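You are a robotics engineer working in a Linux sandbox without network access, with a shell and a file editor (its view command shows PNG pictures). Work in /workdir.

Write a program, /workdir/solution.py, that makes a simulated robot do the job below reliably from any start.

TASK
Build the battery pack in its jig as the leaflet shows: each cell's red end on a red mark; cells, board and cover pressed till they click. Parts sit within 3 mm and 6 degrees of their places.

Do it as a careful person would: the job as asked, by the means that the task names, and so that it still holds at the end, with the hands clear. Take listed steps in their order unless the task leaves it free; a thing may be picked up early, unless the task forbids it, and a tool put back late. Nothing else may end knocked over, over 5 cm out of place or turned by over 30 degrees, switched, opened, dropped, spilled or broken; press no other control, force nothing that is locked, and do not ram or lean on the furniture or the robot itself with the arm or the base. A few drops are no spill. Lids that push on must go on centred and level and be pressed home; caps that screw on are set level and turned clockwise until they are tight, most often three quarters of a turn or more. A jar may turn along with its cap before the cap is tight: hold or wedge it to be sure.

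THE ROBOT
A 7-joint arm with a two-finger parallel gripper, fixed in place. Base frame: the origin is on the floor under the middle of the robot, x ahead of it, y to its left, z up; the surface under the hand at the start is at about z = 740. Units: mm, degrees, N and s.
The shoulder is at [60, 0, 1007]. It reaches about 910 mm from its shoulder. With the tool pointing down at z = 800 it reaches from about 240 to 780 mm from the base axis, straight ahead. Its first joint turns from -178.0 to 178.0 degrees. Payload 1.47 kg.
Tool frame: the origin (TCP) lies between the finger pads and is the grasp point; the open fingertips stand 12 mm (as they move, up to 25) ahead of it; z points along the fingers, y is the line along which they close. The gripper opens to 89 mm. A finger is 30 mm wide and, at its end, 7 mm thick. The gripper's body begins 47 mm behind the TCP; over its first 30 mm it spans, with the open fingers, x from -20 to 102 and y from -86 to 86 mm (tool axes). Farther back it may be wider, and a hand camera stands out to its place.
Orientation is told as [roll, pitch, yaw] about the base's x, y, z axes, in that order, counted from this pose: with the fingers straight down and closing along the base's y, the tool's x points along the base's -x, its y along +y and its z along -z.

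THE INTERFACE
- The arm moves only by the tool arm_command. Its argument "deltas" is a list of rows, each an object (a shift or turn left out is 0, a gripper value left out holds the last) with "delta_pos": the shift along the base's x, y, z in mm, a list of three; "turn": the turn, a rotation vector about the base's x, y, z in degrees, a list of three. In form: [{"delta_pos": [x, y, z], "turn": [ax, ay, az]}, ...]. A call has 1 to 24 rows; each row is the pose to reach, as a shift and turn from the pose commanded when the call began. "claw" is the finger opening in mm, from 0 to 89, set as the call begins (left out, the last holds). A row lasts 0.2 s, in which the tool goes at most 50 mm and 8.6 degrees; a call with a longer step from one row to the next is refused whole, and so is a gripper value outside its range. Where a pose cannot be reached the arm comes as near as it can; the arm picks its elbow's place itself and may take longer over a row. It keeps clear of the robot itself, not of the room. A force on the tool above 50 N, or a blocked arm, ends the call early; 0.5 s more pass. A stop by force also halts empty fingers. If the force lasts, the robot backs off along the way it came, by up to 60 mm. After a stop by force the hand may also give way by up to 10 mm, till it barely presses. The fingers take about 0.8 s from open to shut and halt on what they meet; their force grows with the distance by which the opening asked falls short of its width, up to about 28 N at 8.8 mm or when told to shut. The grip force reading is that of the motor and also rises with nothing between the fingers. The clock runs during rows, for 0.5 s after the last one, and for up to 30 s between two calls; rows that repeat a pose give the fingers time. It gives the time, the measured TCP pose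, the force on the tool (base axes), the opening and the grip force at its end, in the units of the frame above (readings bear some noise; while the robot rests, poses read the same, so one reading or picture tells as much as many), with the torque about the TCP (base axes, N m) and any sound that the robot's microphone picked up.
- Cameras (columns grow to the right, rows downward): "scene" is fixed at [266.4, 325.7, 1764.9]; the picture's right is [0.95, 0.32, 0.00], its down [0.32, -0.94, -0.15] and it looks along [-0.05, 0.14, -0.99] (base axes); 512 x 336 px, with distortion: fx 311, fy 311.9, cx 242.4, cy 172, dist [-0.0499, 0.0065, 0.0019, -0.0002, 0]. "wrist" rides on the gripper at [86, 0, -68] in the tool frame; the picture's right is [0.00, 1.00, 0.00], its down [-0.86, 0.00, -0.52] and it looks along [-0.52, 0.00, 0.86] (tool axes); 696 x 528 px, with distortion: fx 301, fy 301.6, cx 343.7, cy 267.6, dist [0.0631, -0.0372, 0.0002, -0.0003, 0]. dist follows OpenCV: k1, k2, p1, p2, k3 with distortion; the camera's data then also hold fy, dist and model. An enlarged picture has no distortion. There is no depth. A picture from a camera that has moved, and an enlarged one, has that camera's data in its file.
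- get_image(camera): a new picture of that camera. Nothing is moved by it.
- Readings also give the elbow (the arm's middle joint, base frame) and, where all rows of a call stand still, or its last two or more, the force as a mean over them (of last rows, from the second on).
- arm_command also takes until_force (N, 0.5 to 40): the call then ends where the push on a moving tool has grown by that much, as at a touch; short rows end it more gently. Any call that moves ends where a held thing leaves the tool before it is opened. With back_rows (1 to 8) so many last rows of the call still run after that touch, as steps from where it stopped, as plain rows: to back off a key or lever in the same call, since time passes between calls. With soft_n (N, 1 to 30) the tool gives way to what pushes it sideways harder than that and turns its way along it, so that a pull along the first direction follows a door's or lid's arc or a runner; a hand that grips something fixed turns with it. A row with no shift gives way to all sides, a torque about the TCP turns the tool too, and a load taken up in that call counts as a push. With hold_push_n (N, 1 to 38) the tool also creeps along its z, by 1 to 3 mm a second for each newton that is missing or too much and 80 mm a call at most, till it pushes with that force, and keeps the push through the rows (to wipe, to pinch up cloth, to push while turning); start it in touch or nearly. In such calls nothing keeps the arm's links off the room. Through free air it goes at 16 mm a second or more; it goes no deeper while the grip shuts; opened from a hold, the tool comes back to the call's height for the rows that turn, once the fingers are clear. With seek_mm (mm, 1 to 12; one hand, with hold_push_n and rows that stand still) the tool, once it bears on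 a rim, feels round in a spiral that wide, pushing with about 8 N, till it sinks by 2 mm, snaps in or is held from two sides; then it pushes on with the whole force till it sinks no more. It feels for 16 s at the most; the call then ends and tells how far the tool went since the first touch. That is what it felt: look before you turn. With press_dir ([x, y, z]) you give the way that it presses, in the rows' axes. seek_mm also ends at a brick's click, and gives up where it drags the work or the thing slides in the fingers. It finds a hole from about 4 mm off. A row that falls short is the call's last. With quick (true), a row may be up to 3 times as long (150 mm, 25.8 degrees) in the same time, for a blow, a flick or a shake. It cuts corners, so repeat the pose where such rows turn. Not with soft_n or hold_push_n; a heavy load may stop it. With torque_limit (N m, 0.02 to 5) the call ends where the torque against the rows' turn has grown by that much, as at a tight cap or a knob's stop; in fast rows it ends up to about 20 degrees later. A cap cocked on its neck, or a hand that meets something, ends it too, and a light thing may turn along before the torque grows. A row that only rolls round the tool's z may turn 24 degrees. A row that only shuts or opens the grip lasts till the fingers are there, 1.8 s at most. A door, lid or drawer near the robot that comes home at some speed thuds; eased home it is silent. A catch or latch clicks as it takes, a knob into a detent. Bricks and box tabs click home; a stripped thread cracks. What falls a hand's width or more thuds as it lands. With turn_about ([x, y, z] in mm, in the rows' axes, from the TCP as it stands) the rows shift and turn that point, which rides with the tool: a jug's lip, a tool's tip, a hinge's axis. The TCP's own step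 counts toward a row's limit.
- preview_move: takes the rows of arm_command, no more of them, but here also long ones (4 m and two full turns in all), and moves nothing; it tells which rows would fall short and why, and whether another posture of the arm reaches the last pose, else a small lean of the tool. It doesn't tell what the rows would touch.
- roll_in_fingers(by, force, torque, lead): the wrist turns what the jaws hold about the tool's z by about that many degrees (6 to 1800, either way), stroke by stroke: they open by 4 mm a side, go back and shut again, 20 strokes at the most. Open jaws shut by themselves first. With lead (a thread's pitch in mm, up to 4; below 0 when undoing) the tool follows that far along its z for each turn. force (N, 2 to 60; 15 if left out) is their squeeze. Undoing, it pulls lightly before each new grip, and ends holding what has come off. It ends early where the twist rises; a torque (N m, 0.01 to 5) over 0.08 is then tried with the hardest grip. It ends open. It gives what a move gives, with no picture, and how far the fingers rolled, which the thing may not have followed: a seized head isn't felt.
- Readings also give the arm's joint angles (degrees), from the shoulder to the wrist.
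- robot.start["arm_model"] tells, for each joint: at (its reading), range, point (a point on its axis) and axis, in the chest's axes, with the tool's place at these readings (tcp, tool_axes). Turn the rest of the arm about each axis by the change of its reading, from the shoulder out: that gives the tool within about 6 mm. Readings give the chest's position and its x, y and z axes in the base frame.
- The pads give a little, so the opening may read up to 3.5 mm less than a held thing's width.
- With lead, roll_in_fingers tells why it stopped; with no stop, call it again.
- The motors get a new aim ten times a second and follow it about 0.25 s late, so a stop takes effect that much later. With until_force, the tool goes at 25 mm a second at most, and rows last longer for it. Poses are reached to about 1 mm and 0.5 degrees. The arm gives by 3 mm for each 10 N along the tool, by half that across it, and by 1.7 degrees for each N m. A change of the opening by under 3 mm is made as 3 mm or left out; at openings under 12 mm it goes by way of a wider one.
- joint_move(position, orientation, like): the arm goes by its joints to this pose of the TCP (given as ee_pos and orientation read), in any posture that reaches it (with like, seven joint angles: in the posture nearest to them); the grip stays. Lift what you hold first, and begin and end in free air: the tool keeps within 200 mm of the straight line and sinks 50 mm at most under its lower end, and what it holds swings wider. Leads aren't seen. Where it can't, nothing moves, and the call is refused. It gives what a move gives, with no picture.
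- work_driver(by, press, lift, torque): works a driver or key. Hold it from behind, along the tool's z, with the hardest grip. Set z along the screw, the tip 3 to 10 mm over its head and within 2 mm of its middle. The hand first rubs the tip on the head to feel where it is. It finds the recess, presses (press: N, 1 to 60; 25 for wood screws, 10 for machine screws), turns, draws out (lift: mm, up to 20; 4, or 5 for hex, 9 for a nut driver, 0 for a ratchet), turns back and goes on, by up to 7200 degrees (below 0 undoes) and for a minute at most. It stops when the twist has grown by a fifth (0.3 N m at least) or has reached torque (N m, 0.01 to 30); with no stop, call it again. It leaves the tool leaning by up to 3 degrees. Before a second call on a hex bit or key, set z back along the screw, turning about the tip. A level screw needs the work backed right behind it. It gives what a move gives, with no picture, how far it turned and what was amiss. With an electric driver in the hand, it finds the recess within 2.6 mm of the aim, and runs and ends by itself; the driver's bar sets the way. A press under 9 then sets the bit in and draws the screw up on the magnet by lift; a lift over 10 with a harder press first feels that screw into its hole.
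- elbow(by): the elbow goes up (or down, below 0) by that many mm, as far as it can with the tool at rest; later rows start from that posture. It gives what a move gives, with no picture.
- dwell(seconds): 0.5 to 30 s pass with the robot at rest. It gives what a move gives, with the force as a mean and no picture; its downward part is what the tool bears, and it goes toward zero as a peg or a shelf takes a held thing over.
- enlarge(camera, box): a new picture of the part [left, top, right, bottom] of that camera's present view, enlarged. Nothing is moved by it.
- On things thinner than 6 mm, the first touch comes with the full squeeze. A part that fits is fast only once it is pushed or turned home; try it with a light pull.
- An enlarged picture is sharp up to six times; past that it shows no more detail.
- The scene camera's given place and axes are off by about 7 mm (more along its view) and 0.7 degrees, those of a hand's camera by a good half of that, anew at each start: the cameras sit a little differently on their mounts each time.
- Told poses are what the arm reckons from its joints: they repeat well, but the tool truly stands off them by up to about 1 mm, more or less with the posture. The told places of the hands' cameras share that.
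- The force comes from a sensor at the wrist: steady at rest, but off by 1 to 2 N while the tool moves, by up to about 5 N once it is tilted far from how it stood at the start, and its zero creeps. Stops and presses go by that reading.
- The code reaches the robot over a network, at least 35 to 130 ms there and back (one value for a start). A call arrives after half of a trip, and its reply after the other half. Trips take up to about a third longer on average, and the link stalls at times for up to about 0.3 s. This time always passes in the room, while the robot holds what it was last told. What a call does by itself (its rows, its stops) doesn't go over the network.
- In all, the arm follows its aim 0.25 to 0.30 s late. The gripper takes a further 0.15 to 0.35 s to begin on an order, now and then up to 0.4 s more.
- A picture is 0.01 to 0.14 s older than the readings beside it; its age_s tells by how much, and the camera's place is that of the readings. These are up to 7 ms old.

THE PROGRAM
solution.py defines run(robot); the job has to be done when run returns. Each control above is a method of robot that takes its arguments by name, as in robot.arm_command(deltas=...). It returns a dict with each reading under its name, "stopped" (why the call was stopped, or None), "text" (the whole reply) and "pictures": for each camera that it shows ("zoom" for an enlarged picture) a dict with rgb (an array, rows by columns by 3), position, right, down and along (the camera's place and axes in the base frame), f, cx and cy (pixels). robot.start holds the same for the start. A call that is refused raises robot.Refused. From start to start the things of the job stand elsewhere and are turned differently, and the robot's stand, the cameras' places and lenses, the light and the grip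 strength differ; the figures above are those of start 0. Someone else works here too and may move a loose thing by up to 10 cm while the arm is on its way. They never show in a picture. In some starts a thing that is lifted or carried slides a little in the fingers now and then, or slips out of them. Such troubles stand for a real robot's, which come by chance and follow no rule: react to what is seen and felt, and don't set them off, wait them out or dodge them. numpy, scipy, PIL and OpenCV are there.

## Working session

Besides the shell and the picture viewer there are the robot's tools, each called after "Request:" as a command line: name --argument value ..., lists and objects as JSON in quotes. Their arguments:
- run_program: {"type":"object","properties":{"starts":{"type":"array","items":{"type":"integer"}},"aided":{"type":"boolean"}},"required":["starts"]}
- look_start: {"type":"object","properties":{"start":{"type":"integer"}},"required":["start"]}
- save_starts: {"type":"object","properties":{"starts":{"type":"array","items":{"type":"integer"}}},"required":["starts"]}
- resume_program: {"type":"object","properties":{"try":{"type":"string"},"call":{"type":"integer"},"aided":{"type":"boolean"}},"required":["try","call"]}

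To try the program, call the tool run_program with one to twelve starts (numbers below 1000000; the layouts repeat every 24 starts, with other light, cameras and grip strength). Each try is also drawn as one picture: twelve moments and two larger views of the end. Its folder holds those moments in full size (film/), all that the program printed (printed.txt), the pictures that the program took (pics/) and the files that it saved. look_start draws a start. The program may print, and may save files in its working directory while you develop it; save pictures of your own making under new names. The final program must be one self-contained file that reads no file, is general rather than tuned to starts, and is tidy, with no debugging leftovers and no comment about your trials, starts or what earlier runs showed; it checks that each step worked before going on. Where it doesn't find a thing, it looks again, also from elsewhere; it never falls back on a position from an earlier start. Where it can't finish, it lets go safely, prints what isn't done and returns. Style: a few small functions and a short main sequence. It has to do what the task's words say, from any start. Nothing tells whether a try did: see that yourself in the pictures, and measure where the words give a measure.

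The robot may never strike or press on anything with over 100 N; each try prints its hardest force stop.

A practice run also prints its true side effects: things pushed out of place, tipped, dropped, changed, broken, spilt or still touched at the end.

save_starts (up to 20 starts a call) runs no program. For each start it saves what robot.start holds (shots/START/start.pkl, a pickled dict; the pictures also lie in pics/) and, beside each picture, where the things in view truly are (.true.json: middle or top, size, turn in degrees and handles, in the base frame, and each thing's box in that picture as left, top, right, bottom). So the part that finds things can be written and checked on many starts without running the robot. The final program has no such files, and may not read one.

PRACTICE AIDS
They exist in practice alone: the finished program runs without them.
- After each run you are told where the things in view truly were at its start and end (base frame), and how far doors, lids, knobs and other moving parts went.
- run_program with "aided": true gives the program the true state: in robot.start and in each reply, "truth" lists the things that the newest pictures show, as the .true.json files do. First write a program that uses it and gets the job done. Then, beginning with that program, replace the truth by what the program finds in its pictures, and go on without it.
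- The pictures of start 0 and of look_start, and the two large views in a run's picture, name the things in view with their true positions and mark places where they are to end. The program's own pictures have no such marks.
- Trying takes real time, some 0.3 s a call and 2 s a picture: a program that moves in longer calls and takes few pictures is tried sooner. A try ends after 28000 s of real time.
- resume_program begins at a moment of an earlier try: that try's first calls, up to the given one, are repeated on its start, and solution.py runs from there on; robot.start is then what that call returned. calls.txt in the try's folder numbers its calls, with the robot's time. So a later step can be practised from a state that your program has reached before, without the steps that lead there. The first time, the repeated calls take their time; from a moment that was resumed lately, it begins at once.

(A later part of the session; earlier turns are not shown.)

View /workdir/pics/a.png

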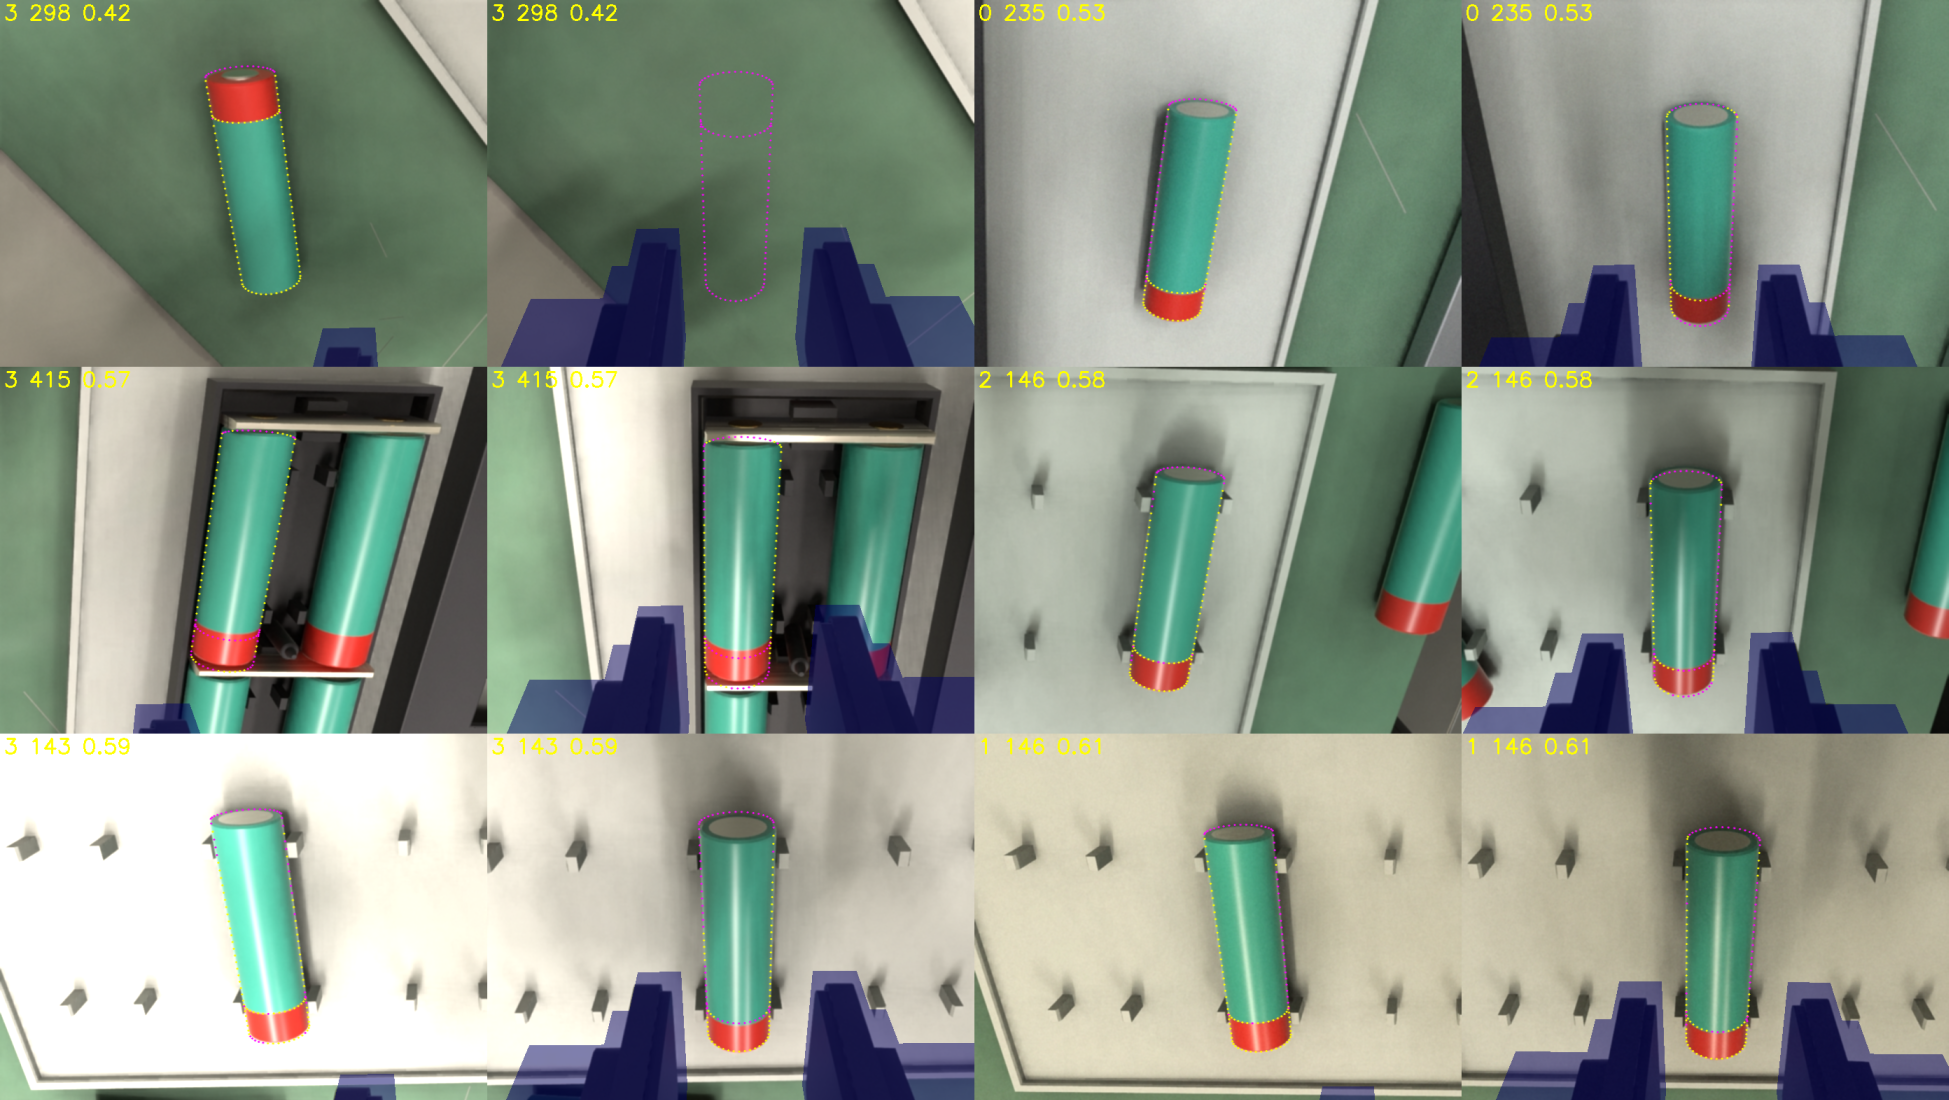

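```bash
cd /workdir; wc -l src/*; cat src/a_core.py src/b_models.py
```

```text
  172 src/a_core.py
  122 src/b_models.py
  204 src/c_view.py
   65 src/d_grasps.py
  193 src/e_bench.py
  235 src/f_job.py
  991 total
"""Builds the battery pack in its jig: shell, four contact plates, six cells, board, cover.

Poses are 4 x 4 matrices in the base frame; lengths are in mm and angles in degrees.
"""
from itertools import product

import cv2
import numpy as np
from scipy.optimize import least_squares
from scipy.spatial import ConvexHull
from scipy.spatial.transform import Rotation

BENCH_Z = 740.0
SHOULDER = np.array([60.0, 0.0, 1007.0])
UP = np.array([0.0, 0.0, 1.0])
DOWNWARD = np.diag([-1.0, 1.0, -1.0, 1.0])


class Trouble(Exception):
    """A step did not work as it should."""


# ---------------------------------------------------------------- poses

def pose(position=(0, 0, 0), yaw=0.0, lean=(0, 0, 0)):
    """A turn about z, then a lean (rotation vector), then a shift."""
    result = np.eye(4)
    result[:3, :3] = (Rotation.from_rotvec(lean, degrees=True)
                      * Rotation.from_rotvec(UP * yaw, degrees=True)).as_matrix()
    result[:3, 3] = position
    return result


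def split(matrix):
    """The position, yaw and lean that pose() would take to give this matrix."""
    axis = np.cross(UP, matrix[:3, 2])
    sine = np.linalg.norm(axis)
    lean = axis * np.degrees(np.arctan2(sine, matrix[2, 2])) / max(sine, 1e-9)
    level = pose(lean=-lean) @ matrix
    return matrix[:3, 3].copy(), np.degrees(np.arctan2(level[1, 0], level[0, 0])), lean


def shift(x=0.0, y=0.0, z=0.0):
    return pose((x, y, z))


def inverse(matrix):
    return np.linalg.inv(matrix)


def carry(matrix, points):
    return np.asarray(points, float) @ matrix[:3, :3].T + matrix[:3, 3]


def rotation_between(start, end):
    return Rotation.from_matrix(end[:3, :3] @ start[:3, :3].T).as_rotvec(degrees=True)


def apart(one, other):
    """The distance and the angle between two poses."""
    return np.linalg.norm(one[:3, 3] - other[:3, 3]), np.linalg.norm(rotation_between(one, other))


def wrap(angle):
    return (angle + 180) % 360 - 180


def azimuth(point):
    return np.degrees(np.arctan2(point[1] - SHOULDER[1], point[0] - SHOULDER[0]))


def raised(matrix, height):
    return shift(z=height - matrix[2, 3]) @ matrix


def fingertip(opening):
    """How far the fingertips stand ahead of the TCP."""
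    return np.interp(opening, [0, 6, 13, 25, 30, 40, 57, 70, 89],
                     [24.8, 25.2, 25.5, 25.5, 25.2, 24.4, 22, 19, 12.2])


# ---------------------------------------------------------------- the arm

class Arm:
    """Moves the tool to absolute poses and keeps the latest readings."""

    def __init__(self, robot):
        self.robot, self.reading, self.snaps = robot, robot.start, 0
        self.aim = self.tool

    @property
    def tool(self):
        result = shift(*self.reading["ee_pos"])
        result[:3, :3] = Rotation.from_euler("xyz", self.reading["orientation"], degrees=True).as_matrix()
        return result @ DOWNWARD

    @property
    def opening(self):
        return self.reading["gripper_width"]

    def command(self, rows, **options):
        self.reading = self.robot.arm_command(deltas=rows, **options)
        self.snaps += any(word in str(self.reading.get("heard")) for word in ("snap", "click"))
        return self.reading["stopped"]

    def twist_to(self, goal):
        """The turn about the vertical that leaves the last joint nearest its middle, and that joint's angle."""
        here = self.reading["joint angles"][6] + wrap(azimuth(goal[:3, 3]) - azimuth(self.aim[:3, 3]))
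        joint = wrap(here - split(goal @ DOWNWARD)[1] + split(self.aim @ DOWNWARD)[1])
        return here - joint, joint

    def path(self, goal, step):
        (start, yaw, lean), (end, _, end_lean) = split(self.aim @ DOWNWARD), split(goal @ DOWNWARD)
        twist = self.twist_to(goal)[0]
        if abs(wrap(twist)) < 20:
            twist = wrap(twist)
        count = max(np.linalg.norm(end - start) / step, np.hypot(twist, np.linalg.norm(end_lean - lean)) / 7.5, 1)
        return [pose(start + t * (end - start), yaw + t * twist, lean + t * (end_lean - lean)) @ DOWNWARD
                for t in np.linspace(0, 1, int(np.ceil(count)) + 1)[1:]]

    def rows(self, poses):
        return [{"delta_pos": (p[:3, 3] - self.aim[:3, 3]).tolist(), "turn": rotation_between(self.aim, p).tolist()}
                for p in poses]

    def follow(self, poses, **options):
        """Runs through the poses; tells why it was stopped, if it was."""
        for first in range(0, len(poses), 22):
            part = poses[first:first + 22]
            stopped = self.command(self.rows(part), **options)
            if stopped:
                line = part[-1][:3, 3] - self.aim[:3, 3]
                gone = (self.tool[:3, 3] - self.aim[:3, 3]) @ line / max(line @ line, 1e-6)
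                on_line = shift(*(gone * line)) @ self.aim
                self.aim = on_line if max(apart(on_line, self.tool)) < 2.5 else self.tool
                return stopped
            self.aim = part[-1]
        return None

    def move(self, goal, step=40, settle=0, **options):
        """A move through free air."""
        for _ in range(3):
            stopped = self.follow(self.path(goal, step) + [goal] * settle, **options)
            if stopped:
                raise Trouble("a move was stopped: " + stopped)
            if max(apart(self.tool, goal)) < 2:
                drift = 0.3 * (self.tool[:3, 3] - goal[:3, 3])
                self.aim = shift(*drift) @ goal @ pose(lean=0.3 * goal[:3, :3].T @ rotation_between(goal, self.tool))
                return
            self.aim = self.tool
        raise Trouble("a pose is out of reach")

    def touch(self, goal, force=4, step=3):
        """Goes toward the goal till something resists; tells whether something did."""
        return bool(self.follow(self.path(goal, step), until_force=force))

    def grip(self, opening):
        self.command([{"delta_pos": [0, 0, 0]}], claw=float(opening))

    def reaches(self, *goals):
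        poses = [p for goal in goals for p in self.path(goal, 1000)[2::3] + [goal]]
        return "would fall short" not in self.robot.preview_move(deltas=self.rows(poses[-24:]))

    def unwind(self, goal):
        """Goes to the goal by the joints, ending with the elbow straight above the arm."""
        heading = azimuth(goal[:3, 3])
        like = [heading, 0, 0, 110, 0, 75, wrap(heading - split(goal @ DOWNWARD)[1] - 180)]
        angles = Rotation.from_matrix((goal @ DOWNWARD)[:3, :3]).as_euler("xyz", degrees=True)
        self.reading = self.robot.joint_move(position=goal[:3, 3].tolist(), orientation=angles.tolist(),
                                             like=[float(angle) for angle in like])
        self.aim = self.tool


# ---------------------------------------------------------------- what things look like

# Ranges of log(red / green), log(blue / green), log brightness (once the mat reads MAT) and local contrast.
MAT = np.log([76.0, 100.0, 86.0])
COLOURS = {
    "red": ((0.35, 9), (-0.6, 9), (-9, 9)),
    "teal": ((-9, -0.48), (-0.3, 9), (-9, 9)),
    "green": ((-9, -0.45), (-9, -0.3), (-9, 9)),
    "gold": ((-0.12, 0.6), (-9, -0.38), (-9, 9)),
    "brass": ((-0.12, 9), (-9, -0.45)),
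    "grey": ((-0.13, 0.3), (-0.3, 0.3), (-0.4, 9)),
    "white": ((-0.13, 0.3), (-0.3, 0.3), (0.05, 9)),
    "dark": ((-0.2, 0.4), (-0.3, 0.4), (-9, -0.1)),
    "shiny": ((-0.2, 0.35), (-0.5, 0.3), (-0.6, 9), (0.03, 9)),
}


def box(colour, x, y, z):
    """A convex body is a colour (None if it only stands in the way) and its corners."""
    return colour, np.array(list(product(x, y, z)), float)


def rod(colour, x, radius, y=0.0, z=0.0):
    angles = np.radians(np.arange(5, 360, 10))
    return colour, np.array([(end, y + radius * np.cos(a), z + radius * np.sin(a)) for end in x for a in angles])


def span(middle, half):
    return middle - half, middle + half


def tray(length, width, fittings=()):
    """A grey floor with a rim; the origin is on the bench."""
    x, y = length / 2, width / 2
    return ([box("grey", (-x, x), (-y, y), (0, 7))],
            [box(None, (-x, x), (-y, y), (0, 4)), *fittings]
            + [box(None, (-x, x), (side * y, side * (y - 3.5)), (0, 7)) for side in SIDES]
            + [box(None, (side * x, side * (x - 3.5)), (-y, y), (0, 7)) for side in SIDES])


def top_points(corners):
    """Points on the top of a box."""
    low, high = corners.min(axis=0), corners.max(axis=0)
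    x, y = (np.linspace(low[k], high[k], int((high[k] - low[k]) / 2.5) + 2) for k in (0, 1))
    return np.array(list(product(x, y, high[2:])))


class Model:
    """The bodies that a thing is seen by and those that the hand has to avoid.

    height is that of its origin over the bench; freedom tells how far it may lie from a first estimate.
    """

    def __init__(self, name, look, bulk=(), height=0, cues=None, freedom=(3, 3, 0.3, 0.1, 0.1, 2)):
        self.name, self.look, self.bulk, self.height, self.freedom = name, look, bulk, height, freedom
        self.cues = cues or {colour for colour, _ in look if colour}
        self.faces = [ConvexHull(corners).equations if np.linalg.matrix_rank(corners - corners[0], 0.01) == 3
                      else None for _, corners in look]
        self.corners = np.vstack([corners for _, corners in look])
        self.tops = np.vstack([np.zeros((0, 3))] + [top_points(corners) for _, corners in bulk])

    def among(self, others):
        """This model, partly hidden by other models at the given poses in its frame."""
        screens = [(None, carry(where, corners)) for model, where in others for _, corners in model.bulk]
        return Model(self.name, self.look + screens, (), self.height, self.cues, self.freedom)


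SIDES = (-1, 1)
SLOTS = (-103.5, -34.5, 34.5, 103.5)
BAYS = [(x, y) for y in (16.5, -16.5) for x in (-69, 0, 69)]
SOCKETS = [(x, 32.5) for x in (-63, -21, 21, 63)]

BRACKETS = [box("gold", (i * x, i * 120.2), (j * y, j * 36.2), (0, 7))
            for i in SIDES for j in SIDES for x, y in ((113.2, 13), (97, 29.2))]
JIG = Model("jig", BRACKETS, BRACKETS + [box(None, (-132, 132), (-46, 46), (-12, 0))], 12)

MARKS = [box("red", span(x + 20.85, 7.2), span(y, 6.25), (2.6,)) for x, y in BAYS]
PLUSES = [box("white", span(x + 20.85, i), span(y, j), (2.6,)) for x, y in BAYS for i, j in ((4, 1.1), (1.1, 4))]
WALLS = box("dark", (-112.5, 112.5), (-28.5, 28.5), (0, 11))
PINS = [box(None, span(side * 42, 2.5), (-2.5, 2.5), (0, 24)) for side in SIDES]
MINUSES = [box("white", span(x - 20.15, 4), span(y, 1.1), (2.6,)) for x, y in BAYS]
SHELL = Model("shell", MARKS + PLUSES + MINUSES + [WALLS], [WALLS] + PINS, 4, ["red", "dark"], (3, 3, 2, 0.3, 0.3, 2))
PRINT = Model("marks", MARKS + PLUSES, cues=["red"], freedom=(5, 5, 5, 1, 1, 2))

DISCS = [rod("brass", (i * 1.2,), 4.5, j * 16.5, 8.8) for i in SIDES for j in SIDES]
SHEET = box(None, (-1, 1), (-25.7, 25.7), (0, 17))
PLATE = Model("contact plate", DISCS + [SHEET], [SHEET], 4, freedom=(3, 3, 0.5, 0.3, 2, 2))
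RIDGE = Model("top of a plate", [box("shiny", (-1, 1), (-25.7, 25.7), (17,))])

CAN = [rod("teal", (-32.1, 21.9), 9.1), rod("red", (21.9, 31.9), 9.1)]
CELL = Model("cell", CAN, [box(None, span(0, 32.5), span(0, 9), span(0, 9))], 11, freedom=(3, 3, 4, 0.01, 6, 3))

STRIPS = [box("green", x, (-6.5, 6.5), (0, 1.6)) for x in ((-65, -1), (29, 65))]
CONNECTOR = box("grey", (-1, 29), (-6.3, 6.3), (1.6, 13))
CHIPS = [box("dark", span(x, 3.5), (-3, 3), (1.6, 2.6)) for x in (-56.2, -28.2, -16.2, 55)]
CONTACTS = [box("dark", span(14 + 3.5 * k, 0.5), (-4, 4), (13,)) for k in range(-3, 4)]
BOARD = Model("board", STRIPS + [CONNECTOR] + CHIPS + CONTACTS, STRIPS + [CONNECTOR], 2, ["green"],
              (4, 4, 6, 8, 8, 3))

LID = box("dark", (-112.5, 112.5), (-28.5, 28.5), (0, 15))
COVER = Model("cover", [LID, box("white", (-100.5, -16), (-20, 20), (15,))], [LID], 4, freedom=(3, 3, 2, 0.3, 0.3, 2))

SHELL_TRAY = Model("shell tray", *tray(250, 176))
PEGS = [box(None, span(x + i * 24, 2), span(y + j * 11, 1.5), (0, 14))
        for x in (-50, 50) for y in (-52, 0, 52) for i in SIDES for j in SIDES]
CELL_TRAY = Model("cell tray", *tray(216, 176, PEGS))
HOLDERS = ([box(None, span(x, 4), span(y, 29), (0, 10)) for x, y in SOCKETS]
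           + [box(None, span(side * 22, 6), span(-41, 6), (0, 12)) for side in SIDES])
PLATE_TRAY = Model("plate tray", *tray(170, 146, HOLDERS))
LEAFLET = Model("leaflet", [box("grey", (-210, 210), (0, 40), (0,))])
PAGE = Model("page", [("grey", np.array([(x, z / 2, z) for x in (-210, 210) for z in (0, 120)], float))],
             freedom=(40, 5, 0.1, 0.5, 0.1, 3))


def hand(opening, margin=0.0):
    """The fingers and the gripper's body in the tool's frame, as boxes."""
    inner, tip = opening / 2, fingertip(opening) + margin
    return [box(None, span(0, x + margin), (side * (inner - margin), side * (inner + thick + margin)), (tip - back, tip - ahead))
            for side in SIDES for x, thick, ahead, back in ((15, 7, 0, 12), (15, 10, 12, 22), (16, 22, 22, 45),
                                                            (18, 42, 45, 75))]
```

```bash
cd /workdir; cat src/c_view.py src/d_grasps.py
```

```text
# ---------------------------------------------------------------- seeing

class View:
    """A picture with its camera; mount is the correction to the camera's told pose."""

    def __init__(self, picture, mount=np.eye(4), mat=MAT, cover=()):
        self.rgb = cv2.GaussianBlur(np.float32(picture["rgb"]), (0, 0), 0.9)
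        self.focal, self.centre = picture["f"], np.array([picture["cx"], picture["cy"]])
        self.distortion = picture.get("dist", [0, 0])[:2]
        self.told = shift(*picture["position"])
        self.told[:3, :3] = np.transpose([picture["right"], picture["down"], picture["along"]])
        self.camera, self.mat, self.maps = self.told @ mount, mat, {}
        self.hidden = np.zeros(self.rgb.shape[:2], np.uint8)
        for corners in cover:
            cv2.fillConvexPoly(self.hidden, cv2.convexHull(np.int32(self.project(corners))), 1)

    def project(self, points):
        local = (np.asarray(points, float) - self.camera[:3, 3]) @ self.camera[:3, :3]
        flat = local[..., :2] / np.maximum(local[..., 2:], 1)
        radius = np.minimum((flat ** 2).sum(-1, keepdims=True), 2)
        return flat * (1 + self.distortion[0] * radius + self.distortion[1] * radius ** 2) * self.focal + self.centre

    def colour(self, name):
        """How well each pixel has this colour, from 0 to 1; NaN where the hand is in the way."""
        if name not in self.maps:
            red, green, blue = np.moveaxis(np.log(self.rgb + 4) - self.mat + MAT, -1, 0)
            light = (red + green + blue) / 3 - MAT.mean()
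            values = red - green, blue - green, light, light - cv2.blur(light, (31, 31))
            inside = np.min([np.minimum(v - low, high - v) for v, (low, high) in zip(values, COLOURS[name])], axis=0)
            self.maps[name] = np.float32(np.where(self.hidden, np.nan, np.clip(inside / 0.12 + 0.5, 0, 1)))
        return self.maps[name]

    def mat_pixels(self):
        red, green, blue = np.moveaxis(np.log(cv2.blur(self.rgb, (3, 3)) + 8), -1, 0)
        greenness = green - (red + blue) / 2
        return (greenness > np.percentile(greenness, 25) + 0.11) & (green - red > 0.03) & (green > 3.6)


def sample(image, pixels):
    """The image's values at these pixels; NaN outside it."""
    pixels = np.float32(np.clip(pixels, -9, 9999))
    return cv2.remap(np.float32(image), pixels[..., 0], pixels[..., 1], cv2.INTER_LINEAR, borderValue=(np.nan,) * 3)


def ground(frame, size, step, height=0.0):
    """A grid of points round the frame's origin."""
    x, y = np.meshgrid(*(np.arange(-(half // step), half // step + 1) * step for half in size))
    return carry(frame, np.dstack([x, y, np.full(x.shape, float(height))]))


def find_mat(view):
    """The bench's frame (origin at the mat's front right corner, y to the back) and the mat's width."""
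    points = ground(shift(z=BENCH_Z), (1000, 1000), 3)
    mask = cv2.morphologyEx(np.uint8(sample(view.mat_pixels(), view.project(points)) > 0.5), cv2.MORPH_OPEN,
                            np.ones((3, 3)))
    count, labels, stats, _ = cv2.connectedComponentsWithStats(cv2.dilate(mask, np.ones((19, 19))))
    if count < 2 or stats[1:, 4].max() < 5000:
        raise Trouble("the mat is not in sight")
    mat = points[(labels == 1 + stats[1:, 4].argmax()) & (mask > 0)]
    middle, _, angle = cv2.minAreaRect(np.float32(mat[:, :2]))
    outward = np.degrees(np.arctan2(middle[1], middle[0]))
    yaw = min(angle + 90 * np.arange(4), key=lambda a: abs(wrap(a + 80 - outward)))
    (left, front), (right, _) = np.percentile(carry(pose(yaw=-yaw), mat)[:, :2], [0.3, 99.7], axis=0)
    return pose(yaw=yaw) @ shift(right, front, BENCH_Z), right - left


def stencil(bodies, yaw, step, radius):
    """Weights that add up what lies in the bodies' footprints and take off what lies just around them."""
    inside = np.zeros((2 * radius + 1,) * 2, np.uint8)
    for corners in bodies:
        outline = cv2.convexHull(np.int32((carry(pose(yaw=yaw), corners)[:, :2] / step + radius) * 16))
        cv2.fillConvexPoly(inside, outline, 1, shift=4)
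    ring = cv2.dilate(inside, np.ones((5, 5))) - inside
    inside -= cv2.erode(inside, np.ones((9, 9)), borderValue=0)
    return np.float32(inside / inside.sum() - ring / ring.sum())


def search(views, model, frame, size, yaws=None, step=2.0):
    """Level poses of the model within size of the frame's origin with their scores (up to 1), best first."""
    radius = int(np.linalg.norm(model.corners[:, :2], axis=1).max() / step) + 4
    padded = [half + radius * step for half in size]
    layers = []
    for colour in model.cues:
        bodies = [corners for name, corners in model.look if name == colour and np.ptp(corners, axis=0).max() > 8.5]
        points = ground(frame, padded, step, (bodies[0][:, 2].mean() + bodies[0][:, 2].max()) / 2)
        seen = np.ma.masked_invalid([sample(view.colour(colour), view.project(points)) for view in views])
        layers.append((bodies, np.float32(seen.mean(axis=0).filled(0.4))))
    low, high = yaws or (-180, 180)
    angles = np.linspace(low, high, int((high - low) * radius / 100) + 2)
    best = best_yaw = -9
    for yaw in angles:
        score = np.prod([cv2.matchTemplate(image, stencil(bodies, yaw, step, radius), cv2.TM_CCORR).clip(0)
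                         for bodies, image in layers], axis=0) ** (1 / len(layers))
        best, best_yaw = np.maximum(best, score), np.where(score > best, yaw, best_yaw)
    rows, columns = np.nonzero((best == cv2.dilate(np.float32(best), np.ones((9, 9)))) & (best > 0.15))
    centre = (np.array(best.shape) - 1) / 2
    found = [(best[i, j], frame @ pose(((j - centre[1]) * step, (i - centre[0]) * step, 0), best_yaw[i, j]))
             for i, j in zip(rows, columns)]
    return sorted(found, key=lambda item: -item[0])[:30]


def blocked(points, eye, faces):
    """Which points the convex body with these faces hides from the eye."""
    gap, rate = points @ faces[:, :3].T + faces[:, 3] + 0.05, (eye - points) @ faces[:, :3].T
    with np.errstate(divide="ignore", invalid="ignore"):
        at = -gap / rate
    return np.where(rate < 0, at, 0).max(axis=1).clip(0) < np.where(rate >= 0, at, 1).min(axis=1)


def outline(view, model, where):
    """Points of the model on the outlines of its bodies, their outward normals in the picture, and their colours."""
    points, normals, colours = [], [], []
    for colour, corners in model.look:
        if colour:
            pixels = view.project(carry(where, corners))
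            order = cv2.convexHull(np.float32(pixels), returnPoints=False)[:, 0]
            for i, j in zip(order, np.roll(order, -1)):
                length = np.linalg.norm(corners[j] - corners[i])
                count = int(np.clip(length / 1.5, 1, 20 + length / 8))
                along = pixels[j] - pixels[i]
                points += [corners[i] + (corners[j] - corners[i]) * (k + 0.5) / count for k in range(count)]
                normals += [np.array([along[1], -along[0]]) / max(np.linalg.norm(along), 1e-9)] * count
                colours += [colour] * count
    points, eye = np.array(points), carry(inverse(where), view.camera[:3, 3])
    seen = np.ones(len(points), bool)
    for (_, corners), faces in zip(model.look, model.faces):
        if faces is not None and corners is not WALLS[1]:
            seen &= ~blocked(points, eye, faces)
    return points[seen], np.array(normals)[seen], np.array(colours)[seen]


def edges(view, model, where, reach):
    """For each outline point in sight: the point, its normal, the edge found within reach (NaN if none), mm a pixel."""
    points, normals, colours = outline(view, model, where)
    if not len(points):
        return points, normals, normals, np.zeros(0)
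    placed = carry(where, points)
    scale = (placed - view.camera[:3, 3]) @ view.camera[:3, 2] / view.focal
    pixels, half = view.project(placed), int(max(reach / np.median(np.abs(scale)), 2)) + 3
    track = pixels[:, None] + np.arange(-half, half + 1)[:, None] * normals[:, None]
    own = np.zeros(track.shape[:2])
    for colour in set(colours):
        own[colours == colour] = sample(view.colour(colour), track[colours == colour])
    rgb = sample(view.rgb, track)
    slope = np.nan_to_num(np.linalg.norm(rgb[:, 2:] - rgb[:, :-2], axis=2))
    change = np.nan_to_num(np.maximum(own[:, :-6], own[:, 1:-5]) - np.minimum(own[:, 6:], own[:, 5:-1]))
    peak = (slope[:, 2:-2] >= slope[:, 1:-3]) & (slope[:, 2:-2] >= slope[:, 3:-1])
    score = slope[:, 2:-2] * change * (change > 0.3) * peak * (1 - 0.5 * np.linspace(-1, 1, change.shape[1]) ** 2)
    best, each = score.argmax(axis=1), np.arange(len(points))
    before, at, after = (slope[each, best + k] for k in (1, 2, 3))
    offset = best + 3 - half + 0.5 * (after - before) / np.maximum(2 * at - before - after, 1e-6)
    found = np.where(score[each, best, None] > 2, pixels + offset[:, None] * normals, np.nan)
    seen = ~np.isnan(own[:, half - 3] + own[:, half + 3])
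    return points[seen], normals[seen], found[seen], scale[seen]


def nudge(values):
    """A small change of pose: a shift and a rotation vector."""
    return pose(values[:3], lean=values[3:6])


def fit(views, model, guess, freedom, reaches=(4, 2, 1, 0.7)):
    """The pose that lays the model's outlines on the edges seen, and the share of its outlines that were found.

    freedom tells how far the thing may be from the guess along and about its own axes.
    """
    values, freedom, misses = np.zeros(6), np.array(freedom, float), np.zeros(0)
    for reach in reaches:
        matches = [(view, *edges(view, model, guess @ nudge(values), reach)) for view in views]

        def offsets(trial):
            where = guess @ nudge(trial)
            return np.concatenate([((view.project(carry(where, points)) - found) * normals).sum(1)
                                   / np.maximum(1, 0.2 / scale) for view, points, normals, found, scale in matches])

        if np.isfinite(offsets(values)).sum() < 12:
            return guess, 0.0
        for _ in range(6):
            misses = offsets(values)
            good = np.isfinite(misses)
            slopes = np.transpose([(offsets(values + 0.01 * unit) - misses)[good] / 0.01 for unit in np.eye(6)])
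            weights = 0.15 / (1 + (misses[good] / (1.2 * reach)) ** 2) ** 2
            values = values - np.linalg.solve(slopes.T * weights @ slopes + np.diag(freedom ** -2),
                                              slopes.T * weights @ misses[good] + values / freedom ** 2)
    return guess @ nudge(values), np.sum(np.abs(misses) < 2) / max(len(misses), 40)


def calibrate(sightings, guess):
    """The correction to the camera's mount that makes the views agree on the shell, its pose, and the misfit."""
    spots = np.array([corners.mean(axis=0) for _, corners in MARKS])
    in_camera = [carry(inverse(view.camera) @ where, spots) for view, where in sightings]

    def misses(values):
        placed = carry(guess @ pose(values[6:9], values[9]), spots)
        errors = []
        for (view, _), seen in zip(sightings, in_camera):
            local = carry(inverse(view.told @ nudge(values)), placed)
            errors.append((local[:, :2] / local[:, 2:] * seen[:, 2:] - seen[:, :2]).ravel())
        return np.concatenate(errors + [values[:6] * [0.03, 0.03, 0.03, 0.2, 0.2, 0.2], [values[8] * 0.5]])

    result = least_squares(misses, np.zeros(10), loss="soft_l1", f_scale=0.3)
    return nudge(result.x), guess @ pose(result.x[6:9], result.x[9]), np.sqrt(np.mean(result.fun[:-7] ** 2))




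# ---------------------------------------------------------------- ways to grip

class Grasp:
    """The tool's pose in a thing's frame, and the thing's pose in the shut hand.

    low is the height of the fingertips' lowest edge in the thing's frame. A grasp that is not direct
    only serves to move the thing to where a better one can be had.
    """

    def __init__(self, spot, width, opening, yaw, low, offset, pitch, roll, cost, direct):
        level = shift(spot) @ pose(yaw=yaw)
        tips = shift(offset - pitch / 4, 0, low + 15 * abs(np.sin(np.radians(pitch))))
        tool = tips @ pose(lean=(0, pitch, 0)) @ shift(z=fingertip(width)) @ DOWNWARD
        self.tool, self.hold = level @ pose(lean=(roll, 0, 0)) @ tool, inverse(level @ tool)
        self.width, self.opening, self.low, self.direct = width, opening, low, direct
        self.cost = cost + 0.15 * (abs(offset) + abs(pitch) + abs(roll)) + 6 * (not direct)

    def clearance(self, points):
        """How near the fingers come to these points of the tool's frame as they go in and shut."""
        x, y, behind = np.abs(points[:, 0]), np.abs(points[:, 1]), fingertip(self.width) - points[:, 2]
        outside = self.opening / 2 + np.interp(behind, [0, 12, 22, 45, 75], [7, 7.5, 10, 22, 42])
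        return np.max([x - 15, y - outside, self.width / 2 - y, -1.5 * behind], axis=0).min()


def grasps(spot, width, openings, yaws, lows, offsets=(0,), pitches=(0,), rolls=(0,), direct=lambda *_: True):
    """All combinations; the first opening and the first height cost least."""
    return [Grasp(spot, width, opening, yaw, low, offset, pitch, roll,
                  1.5 * (opening != openings[0]) + 0.5 * abs(low - lows[0]), direct(low, offset))
            for opening, yaw, low, offset, pitch, roll in product(openings, yaws, lows, offsets, pitches, rolls)]


ACROSS, LENGTHWISE = (0, 180), (90, -90)
PITCHES = (0, 8, -8, 16, -16, 23, -23, 30, -30)
GRASPS = {
    SHELL: grasps(0, 57, (72, 65), ACROSS, (3.5,), (0, 20, -20)),
    PLATE: grasps(0, 51, (62,), ACROSS, (7.5, 6), pitches=(0, -8, 8, -16, -21, -26)),
    CELL: (grasps(0, 18, (28, 23.5), ACROSS, (-4, -6), range(-20, 21, 4), PITCHES, (0, 9, -9),
                  direct=lambda low, offset: abs(offset) <= 8)
           + grasps(0, 65, (78, 72), LENGTHWISE, (-4, -6, -1), (0, 6, -6), PITCHES, direct=lambda *_: False)),
    BOARD: (grasps(14, 12.5, (28, 20), ACROSS, (3, 5.5), (0, 6, -6), PITCHES)
            + grasps(14, 30, (42, 37), LENGTHWISE, (4, 6), (0, 5, -5), PITCHES, direct=lambda *_: False)),
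    COVER: grasps(0, 57, (72, 65), ACROSS, (4,), (0, 20, -20)),
}


def hull(opening):
    """Points on the outside of the gripper's body, its camera and the wrist, in the tool's frame."""
    angles = np.radians(np.arange(0, 360, 30))
    return np.vstack([box(None, (-20, 20), span(0, opening / 2 + 42), (-47, -100))[1],
                      box(None, (102,), span(0, 48), (-47, -100))[1],
                      box(None, (-38, 38), span(0, 55), (-85, -150))[1],
                      [(48 * np.cos(a), 48 * np.sin(a), z) for a in angles for z in (-150, -290)]])


def stretch(tool):
    """How far from the shoulder the wrist has to be."""
    elbow_side = carry(tool, (0, 0, -247)) - SHOULDER
    along = elbow_side @ tool[:3, 2]
    return np.hypot(np.sqrt(elbow_side @ elbow_side - along ** 2) - 76, along)


def backed(tool, distance):
    return tool @ shift(z=-distance)
```

```bash
cd /workdir; cat src/e_bench.py
```

```text
# ---------------------------------------------------------------- the bench

CARRY_Z = 835.0
COUNTS = {JIG: 1, SHELL_TRAY: 1, CELL_TRAY: 1, PLATE_TRAY: 1, SHELL: 1, CELL: 6, BOARD: 1, COVER: 1}
SYMMETRIC = (JIG, SHELL_TRAY, CELL_TRAY, PLATE_TRAY)


def level(where, height):
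    return pose((where[0, 3], where[1, 3], height), split(where)[1])


class Bench:
    """The arm at its bench, and what it knows of the things there."""

    def __init__(self, arm):
        self.arm, self.mount, self.mat = arm, np.eye(4), MAT
        self.frame = self.width = self.page = None
        self.things = []        # (model, pose) of all that is not in the jig
        self.built = []         # (model, pose in the shell's frame) of what is
        self.play = np.eye(4)   # the shell's pose in the jig
        self.mistaken = []      # (model, pose) that a closer look did not bear out
        self.surveys = 0

    def poses(self, model):
        return [where for kind, where in self.things if kind is model]

    def forget(self, model, where):
        self.things = [(kind, at) for kind, at in self.things if kind is not model or at is not where]

    def update(self, model, old, new):
        self.forget(model, old)
        self.things.append((model, new))
        return new

    @property
    def jig(self):
        if not self.poses(JIG):
            raise Trouble("the jig is not in sight")
        return self.poses(JIG)[0]

    @property
    def pack(self):
        return self.jig @ self.play

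    def is_built(self, model, where):
        return any(kind is model and np.linalg.norm((self.pack @ seat - where)[:2, 3]) < 14 for kind, seat in self.built)

    def doubts(self, model, where):
        return sum(kind is model and apart(at, where)[0] < 12 for kind, at in self.mistaken)

    def obstacles(self, target):
        """Points on the tops of all but the target, near it."""
        others = [(kind, where) for kind, where in self.things if where is not target]
        others += [(kind, self.pack @ seat) for kind, seat in self.built]
        points = np.vstack([carry(where, kind.tops) for kind, where in others]
                           + [ground(level(target, BENCH_Z), (70, 70), 3).reshape(-1, 3)])
        return points[np.linalg.norm(points[:, :2] - target[:2, 3], axis=1) < 80]

    def room(self, tool, opening):
        """How far the hand's body is from the wall, the leaflet, and what stands left of the mat."""
        points = carry(tool, hull(opening))
        x, _, z = carry(inverse(self.frame), points).T
        gaps = [-x, z - 15, np.maximum(x + self.width + 15, z - 125)]
        if self.page is not None:
            x, y, z = carry(inverse(self.page), points).T
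            gaps.append(np.max([0.89 * (z / 2 - y), np.abs(x) - 230, z - 290], axis=0))
        return np.min(gaps)

    def strain(self, tool, opening):
        """0 for a pose that is easy to take, growing as it gets tight."""
        last_joint = abs(self.arm.twist_to(tool)[1])
        return (max(22 - self.room(tool, opening), 0) ** 2 / 25 + max(stretch(tool) - 615, 0) ** 2 / 40
                + max(last_joint - 160, 0) / 4)

    def travel(self, goal, **options):
        """Rises, then goes to the goal; by way of the mat's middle if the straight way is too tight."""
        arm = self.arm
        if arm.aim[2, 3] < CARRY_Z - 5:
            arm.move(raised(arm.aim, CARRY_Z), 15)
        opening = max(arm.opening, options.get("claw", 0))
        way = [self.room(tool, opening) for tool in [arm.aim] + arm.path(goal, 20)]
        if min(way) < min(20, way[0] - 1, way[-1] - 1):
            for via in (arm.aim.copy(), goal.copy()):
                via[:3, 3] = carry(self.frame, (-self.width / 2, 190, max(via[2, 3], CARRY_Z) - BENCH_Z))
                arm.move(via)
        elif options.get("claw", 0) > arm.opening and self.room(arm.aim, opening) < 20:
            arm.move(goal)
        arm.move(goal, settle=2, **options)

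    def view(self, points):
        """A picture from the hand's camera, enlarged to hold these points."""
        camera = self.arm.tool @ shift(86, 0, -68) @ pose(yaw=90, lean=(0, -31, 0))
        local = carry(inverse(camera), points)
        pixels, size = local[:, :2] / np.maximum(local[:, 2:], 1) * 301, np.array([348, 264])
        half = np.clip((np.ptp(pixels, axis=0) / 2 / size).max(), 1 / 6, 1) * size
        middle = np.clip((pixels.max(axis=0) + pixels.min(axis=0)) / 2 + size, half, 2 * size - half)
        reply = self.arm.robot.enlarge(camera="wrist", box=[int(edge) for edge in np.r_[middle - half, middle + half]])
        fingers = [carry(self.arm.tool, corners) for _, corners in hand(self.arm.opening, 0.8)]
        return View(reply["pictures"]["zoom"], self.mount, self.mat, fingers)

    def view_of(self, model, where, margin):
        low, high = model.corners.min(axis=0), model.corners.max(axis=0)
        return self.view(carry(where, box(None, *zip(low - [margin, margin, 0], high + [margin, margin, 0]))[1]))

    def take_bearings(self):
        """Finds the mat from the fixed camera, then more exactly from the hand's."""
        arm = self.arm
        self.frame, self.width = find_mat(View(arm.robot.get_image(camera="scene")["pictures"]["scene"]))
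        middle = self.frame @ shift(-self.width / 2)
        arm.move(shift(*(carry(middle, (0, 170, 340)) - arm.aim[:3, 3])) @ arm.aim)
        arm.unwind(middle @ pose((0, 170, 340), -90) @ DOWNWARD)
        arm.move(middle @ pose((0, 200, 380), -90, (10, 0, 0)) @ DOWNWARD, settle=2, claw=89)
        self.frame, self.width = find_mat(View(arm.robot.get_image(camera="wrist")["pictures"]["wrist"]))

    def overviews(self):
        """Two pictures that cover the mat, from another place each time."""
        middle, views = self.frame @ shift(-self.width / 2), []
        side = (0, -70, 70)[self.surveys % 3]
        for y, z, lean, centre in ((200, 380, 10, 200), (300, 350, 22, 370)):
            self.travel(middle @ pose((side, y, z), -90, (lean, 0, 0)) @ DOWNWARD, claw=89)
            views.append(self.view(carry(middle, box(None, span(0, 365), span(centre, 230), (0,))[1])))
        if not self.surveys:
            self.mat = np.median(np.log(views[0].rgb + 4)[views[0].mat_pixels()], axis=0)
        for view in views:
            view.mat = self.mat
        self.surveys += 1
        return views

    def survey(self):
        """Finds all that is not yet in the jig, the jig itself, the trays and the leaflet."""
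        views, half = self.overviews(), self.width / 2
        for _, where in search(views, LEAFLET, self.frame @ shift(-half, 480), (half, 150), (-30, 30), 4)[:1]:
            self.page = fit(views, PAGE, where, PAGE.freedom, (50, 25, 8, 4))[0]
        self.things = []
        for model, count in COUNTS.items():
            count -= sum(kind is model for kind, _ in self.built)
            if count:
                self.things += [(model, where) for where in self.pick_out(views, model, count)]
        self.things += [(PLATE, where @ shift(x, y, 4)) for where in self.poses(PLATE_TRAY) for x, y in SOCKETS]

    def pick_out(self, views, model, count):
        """The likeliest poses of so many things of one kind."""
        frame, found = self.frame @ shift(-self.width / 2, 250, model.height), []
        yaws, step = ((-90, 90), 3) if model in SYMMETRIC else (None, 2)
        for score, where in search(views, model, frame, (self.width / 2 + 20, 280), yaws, step):
            if len(found) < count + 3 and not self.is_built(model, where):
                where, share = fit(views, model, where, model.freedom, (5, 3, 2))
                found.append((score + share - 0.4 * self.doubts(model, where), where))
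        chosen = []
        for _, where in sorted(found, key=lambda item: -item[0]):
            if all(apart(where, other)[0] > 14 for other in chosen):
                chosen.append(where)
        return chosen[:count]

    def locate(self, views, model, guess, lifts=(0,)):
        """The exact pose of a thing near the guess, and the share of its outlines that were found."""
        starts = [start for lift in lifts for _, start in
                  search(views, model, level(guess, BENCH_Z + model.height + lift), (22, 22), (-15, 15), 1.5)[:1]]
        fits = [fit(views, model, start, model.freedom, (5, 3, 2, 1, 0.7)) for start in [guess] + starts]
        return max(fits, key=lambda item: item[1] * (not self.is_built(model, item[0])))

    def calibrate(self):
        """Finds how the hand's camera sits on its mount, from four views of the shell's marks."""
        if not self.poses(SHELL):
            raise Trouble("the shell is not in sight")
        shell, sightings = level(self.poses(SHELL)[0], BENCH_Z + SHELL.height), []
        for yaw, height, lean in ((-90, 930, 15), (180, 850, 0), (-90, 840, 0), (0, 850, 0)):
            self.travel(level(shell, height) @ pose((21, 0, 0), yaw, (lean, 0, 0)) @ DOWNWARD)
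            view = self.view_of(PRINT, shell, 14)
            for _, guess in search([view], PRINT, shell, (16, 16), (-3, 3), 1)[:1]:
                where, share = fit([view], PRINT, guess, PRINT.freedom)
                sightings += [(view, where)] * bool(share > 0.6)
        mount, _, misfit = calibrate(sightings, shell) if len(sightings) == 4 else (None, None, np.inf)
        if misfit > 0.4:
            self.mistaken.append((SHELL, self.poses(SHELL)[0]))
            raise Trouble("the views of the shell do not agree")
        self.mount = mount

    def inspect(self):
        """Measures the jig and the shell in it anew."""
        old = self.jig
        self.travel(level(old, 865) @ pose(yaw=-90) @ DOWNWARD, claw=89)
        view = self.view_of(JIG, old, 16)
        jig, share = self.locate([view], JIG.among(self.built), old)
        if share < 0.5:
            raise Trouble("the jig is not where it was")
        self.update(JIG, old, jig)
        if self.built:
            pack, share = fit([view], PRINT.among(self.built[1:]), self.pack, (1, 1, 0.05, 0.02, 0.02, 0.2), (1.5, 1, 0.7))
            if share > 0.4:
                self.play = inverse(jig) @ pack
```

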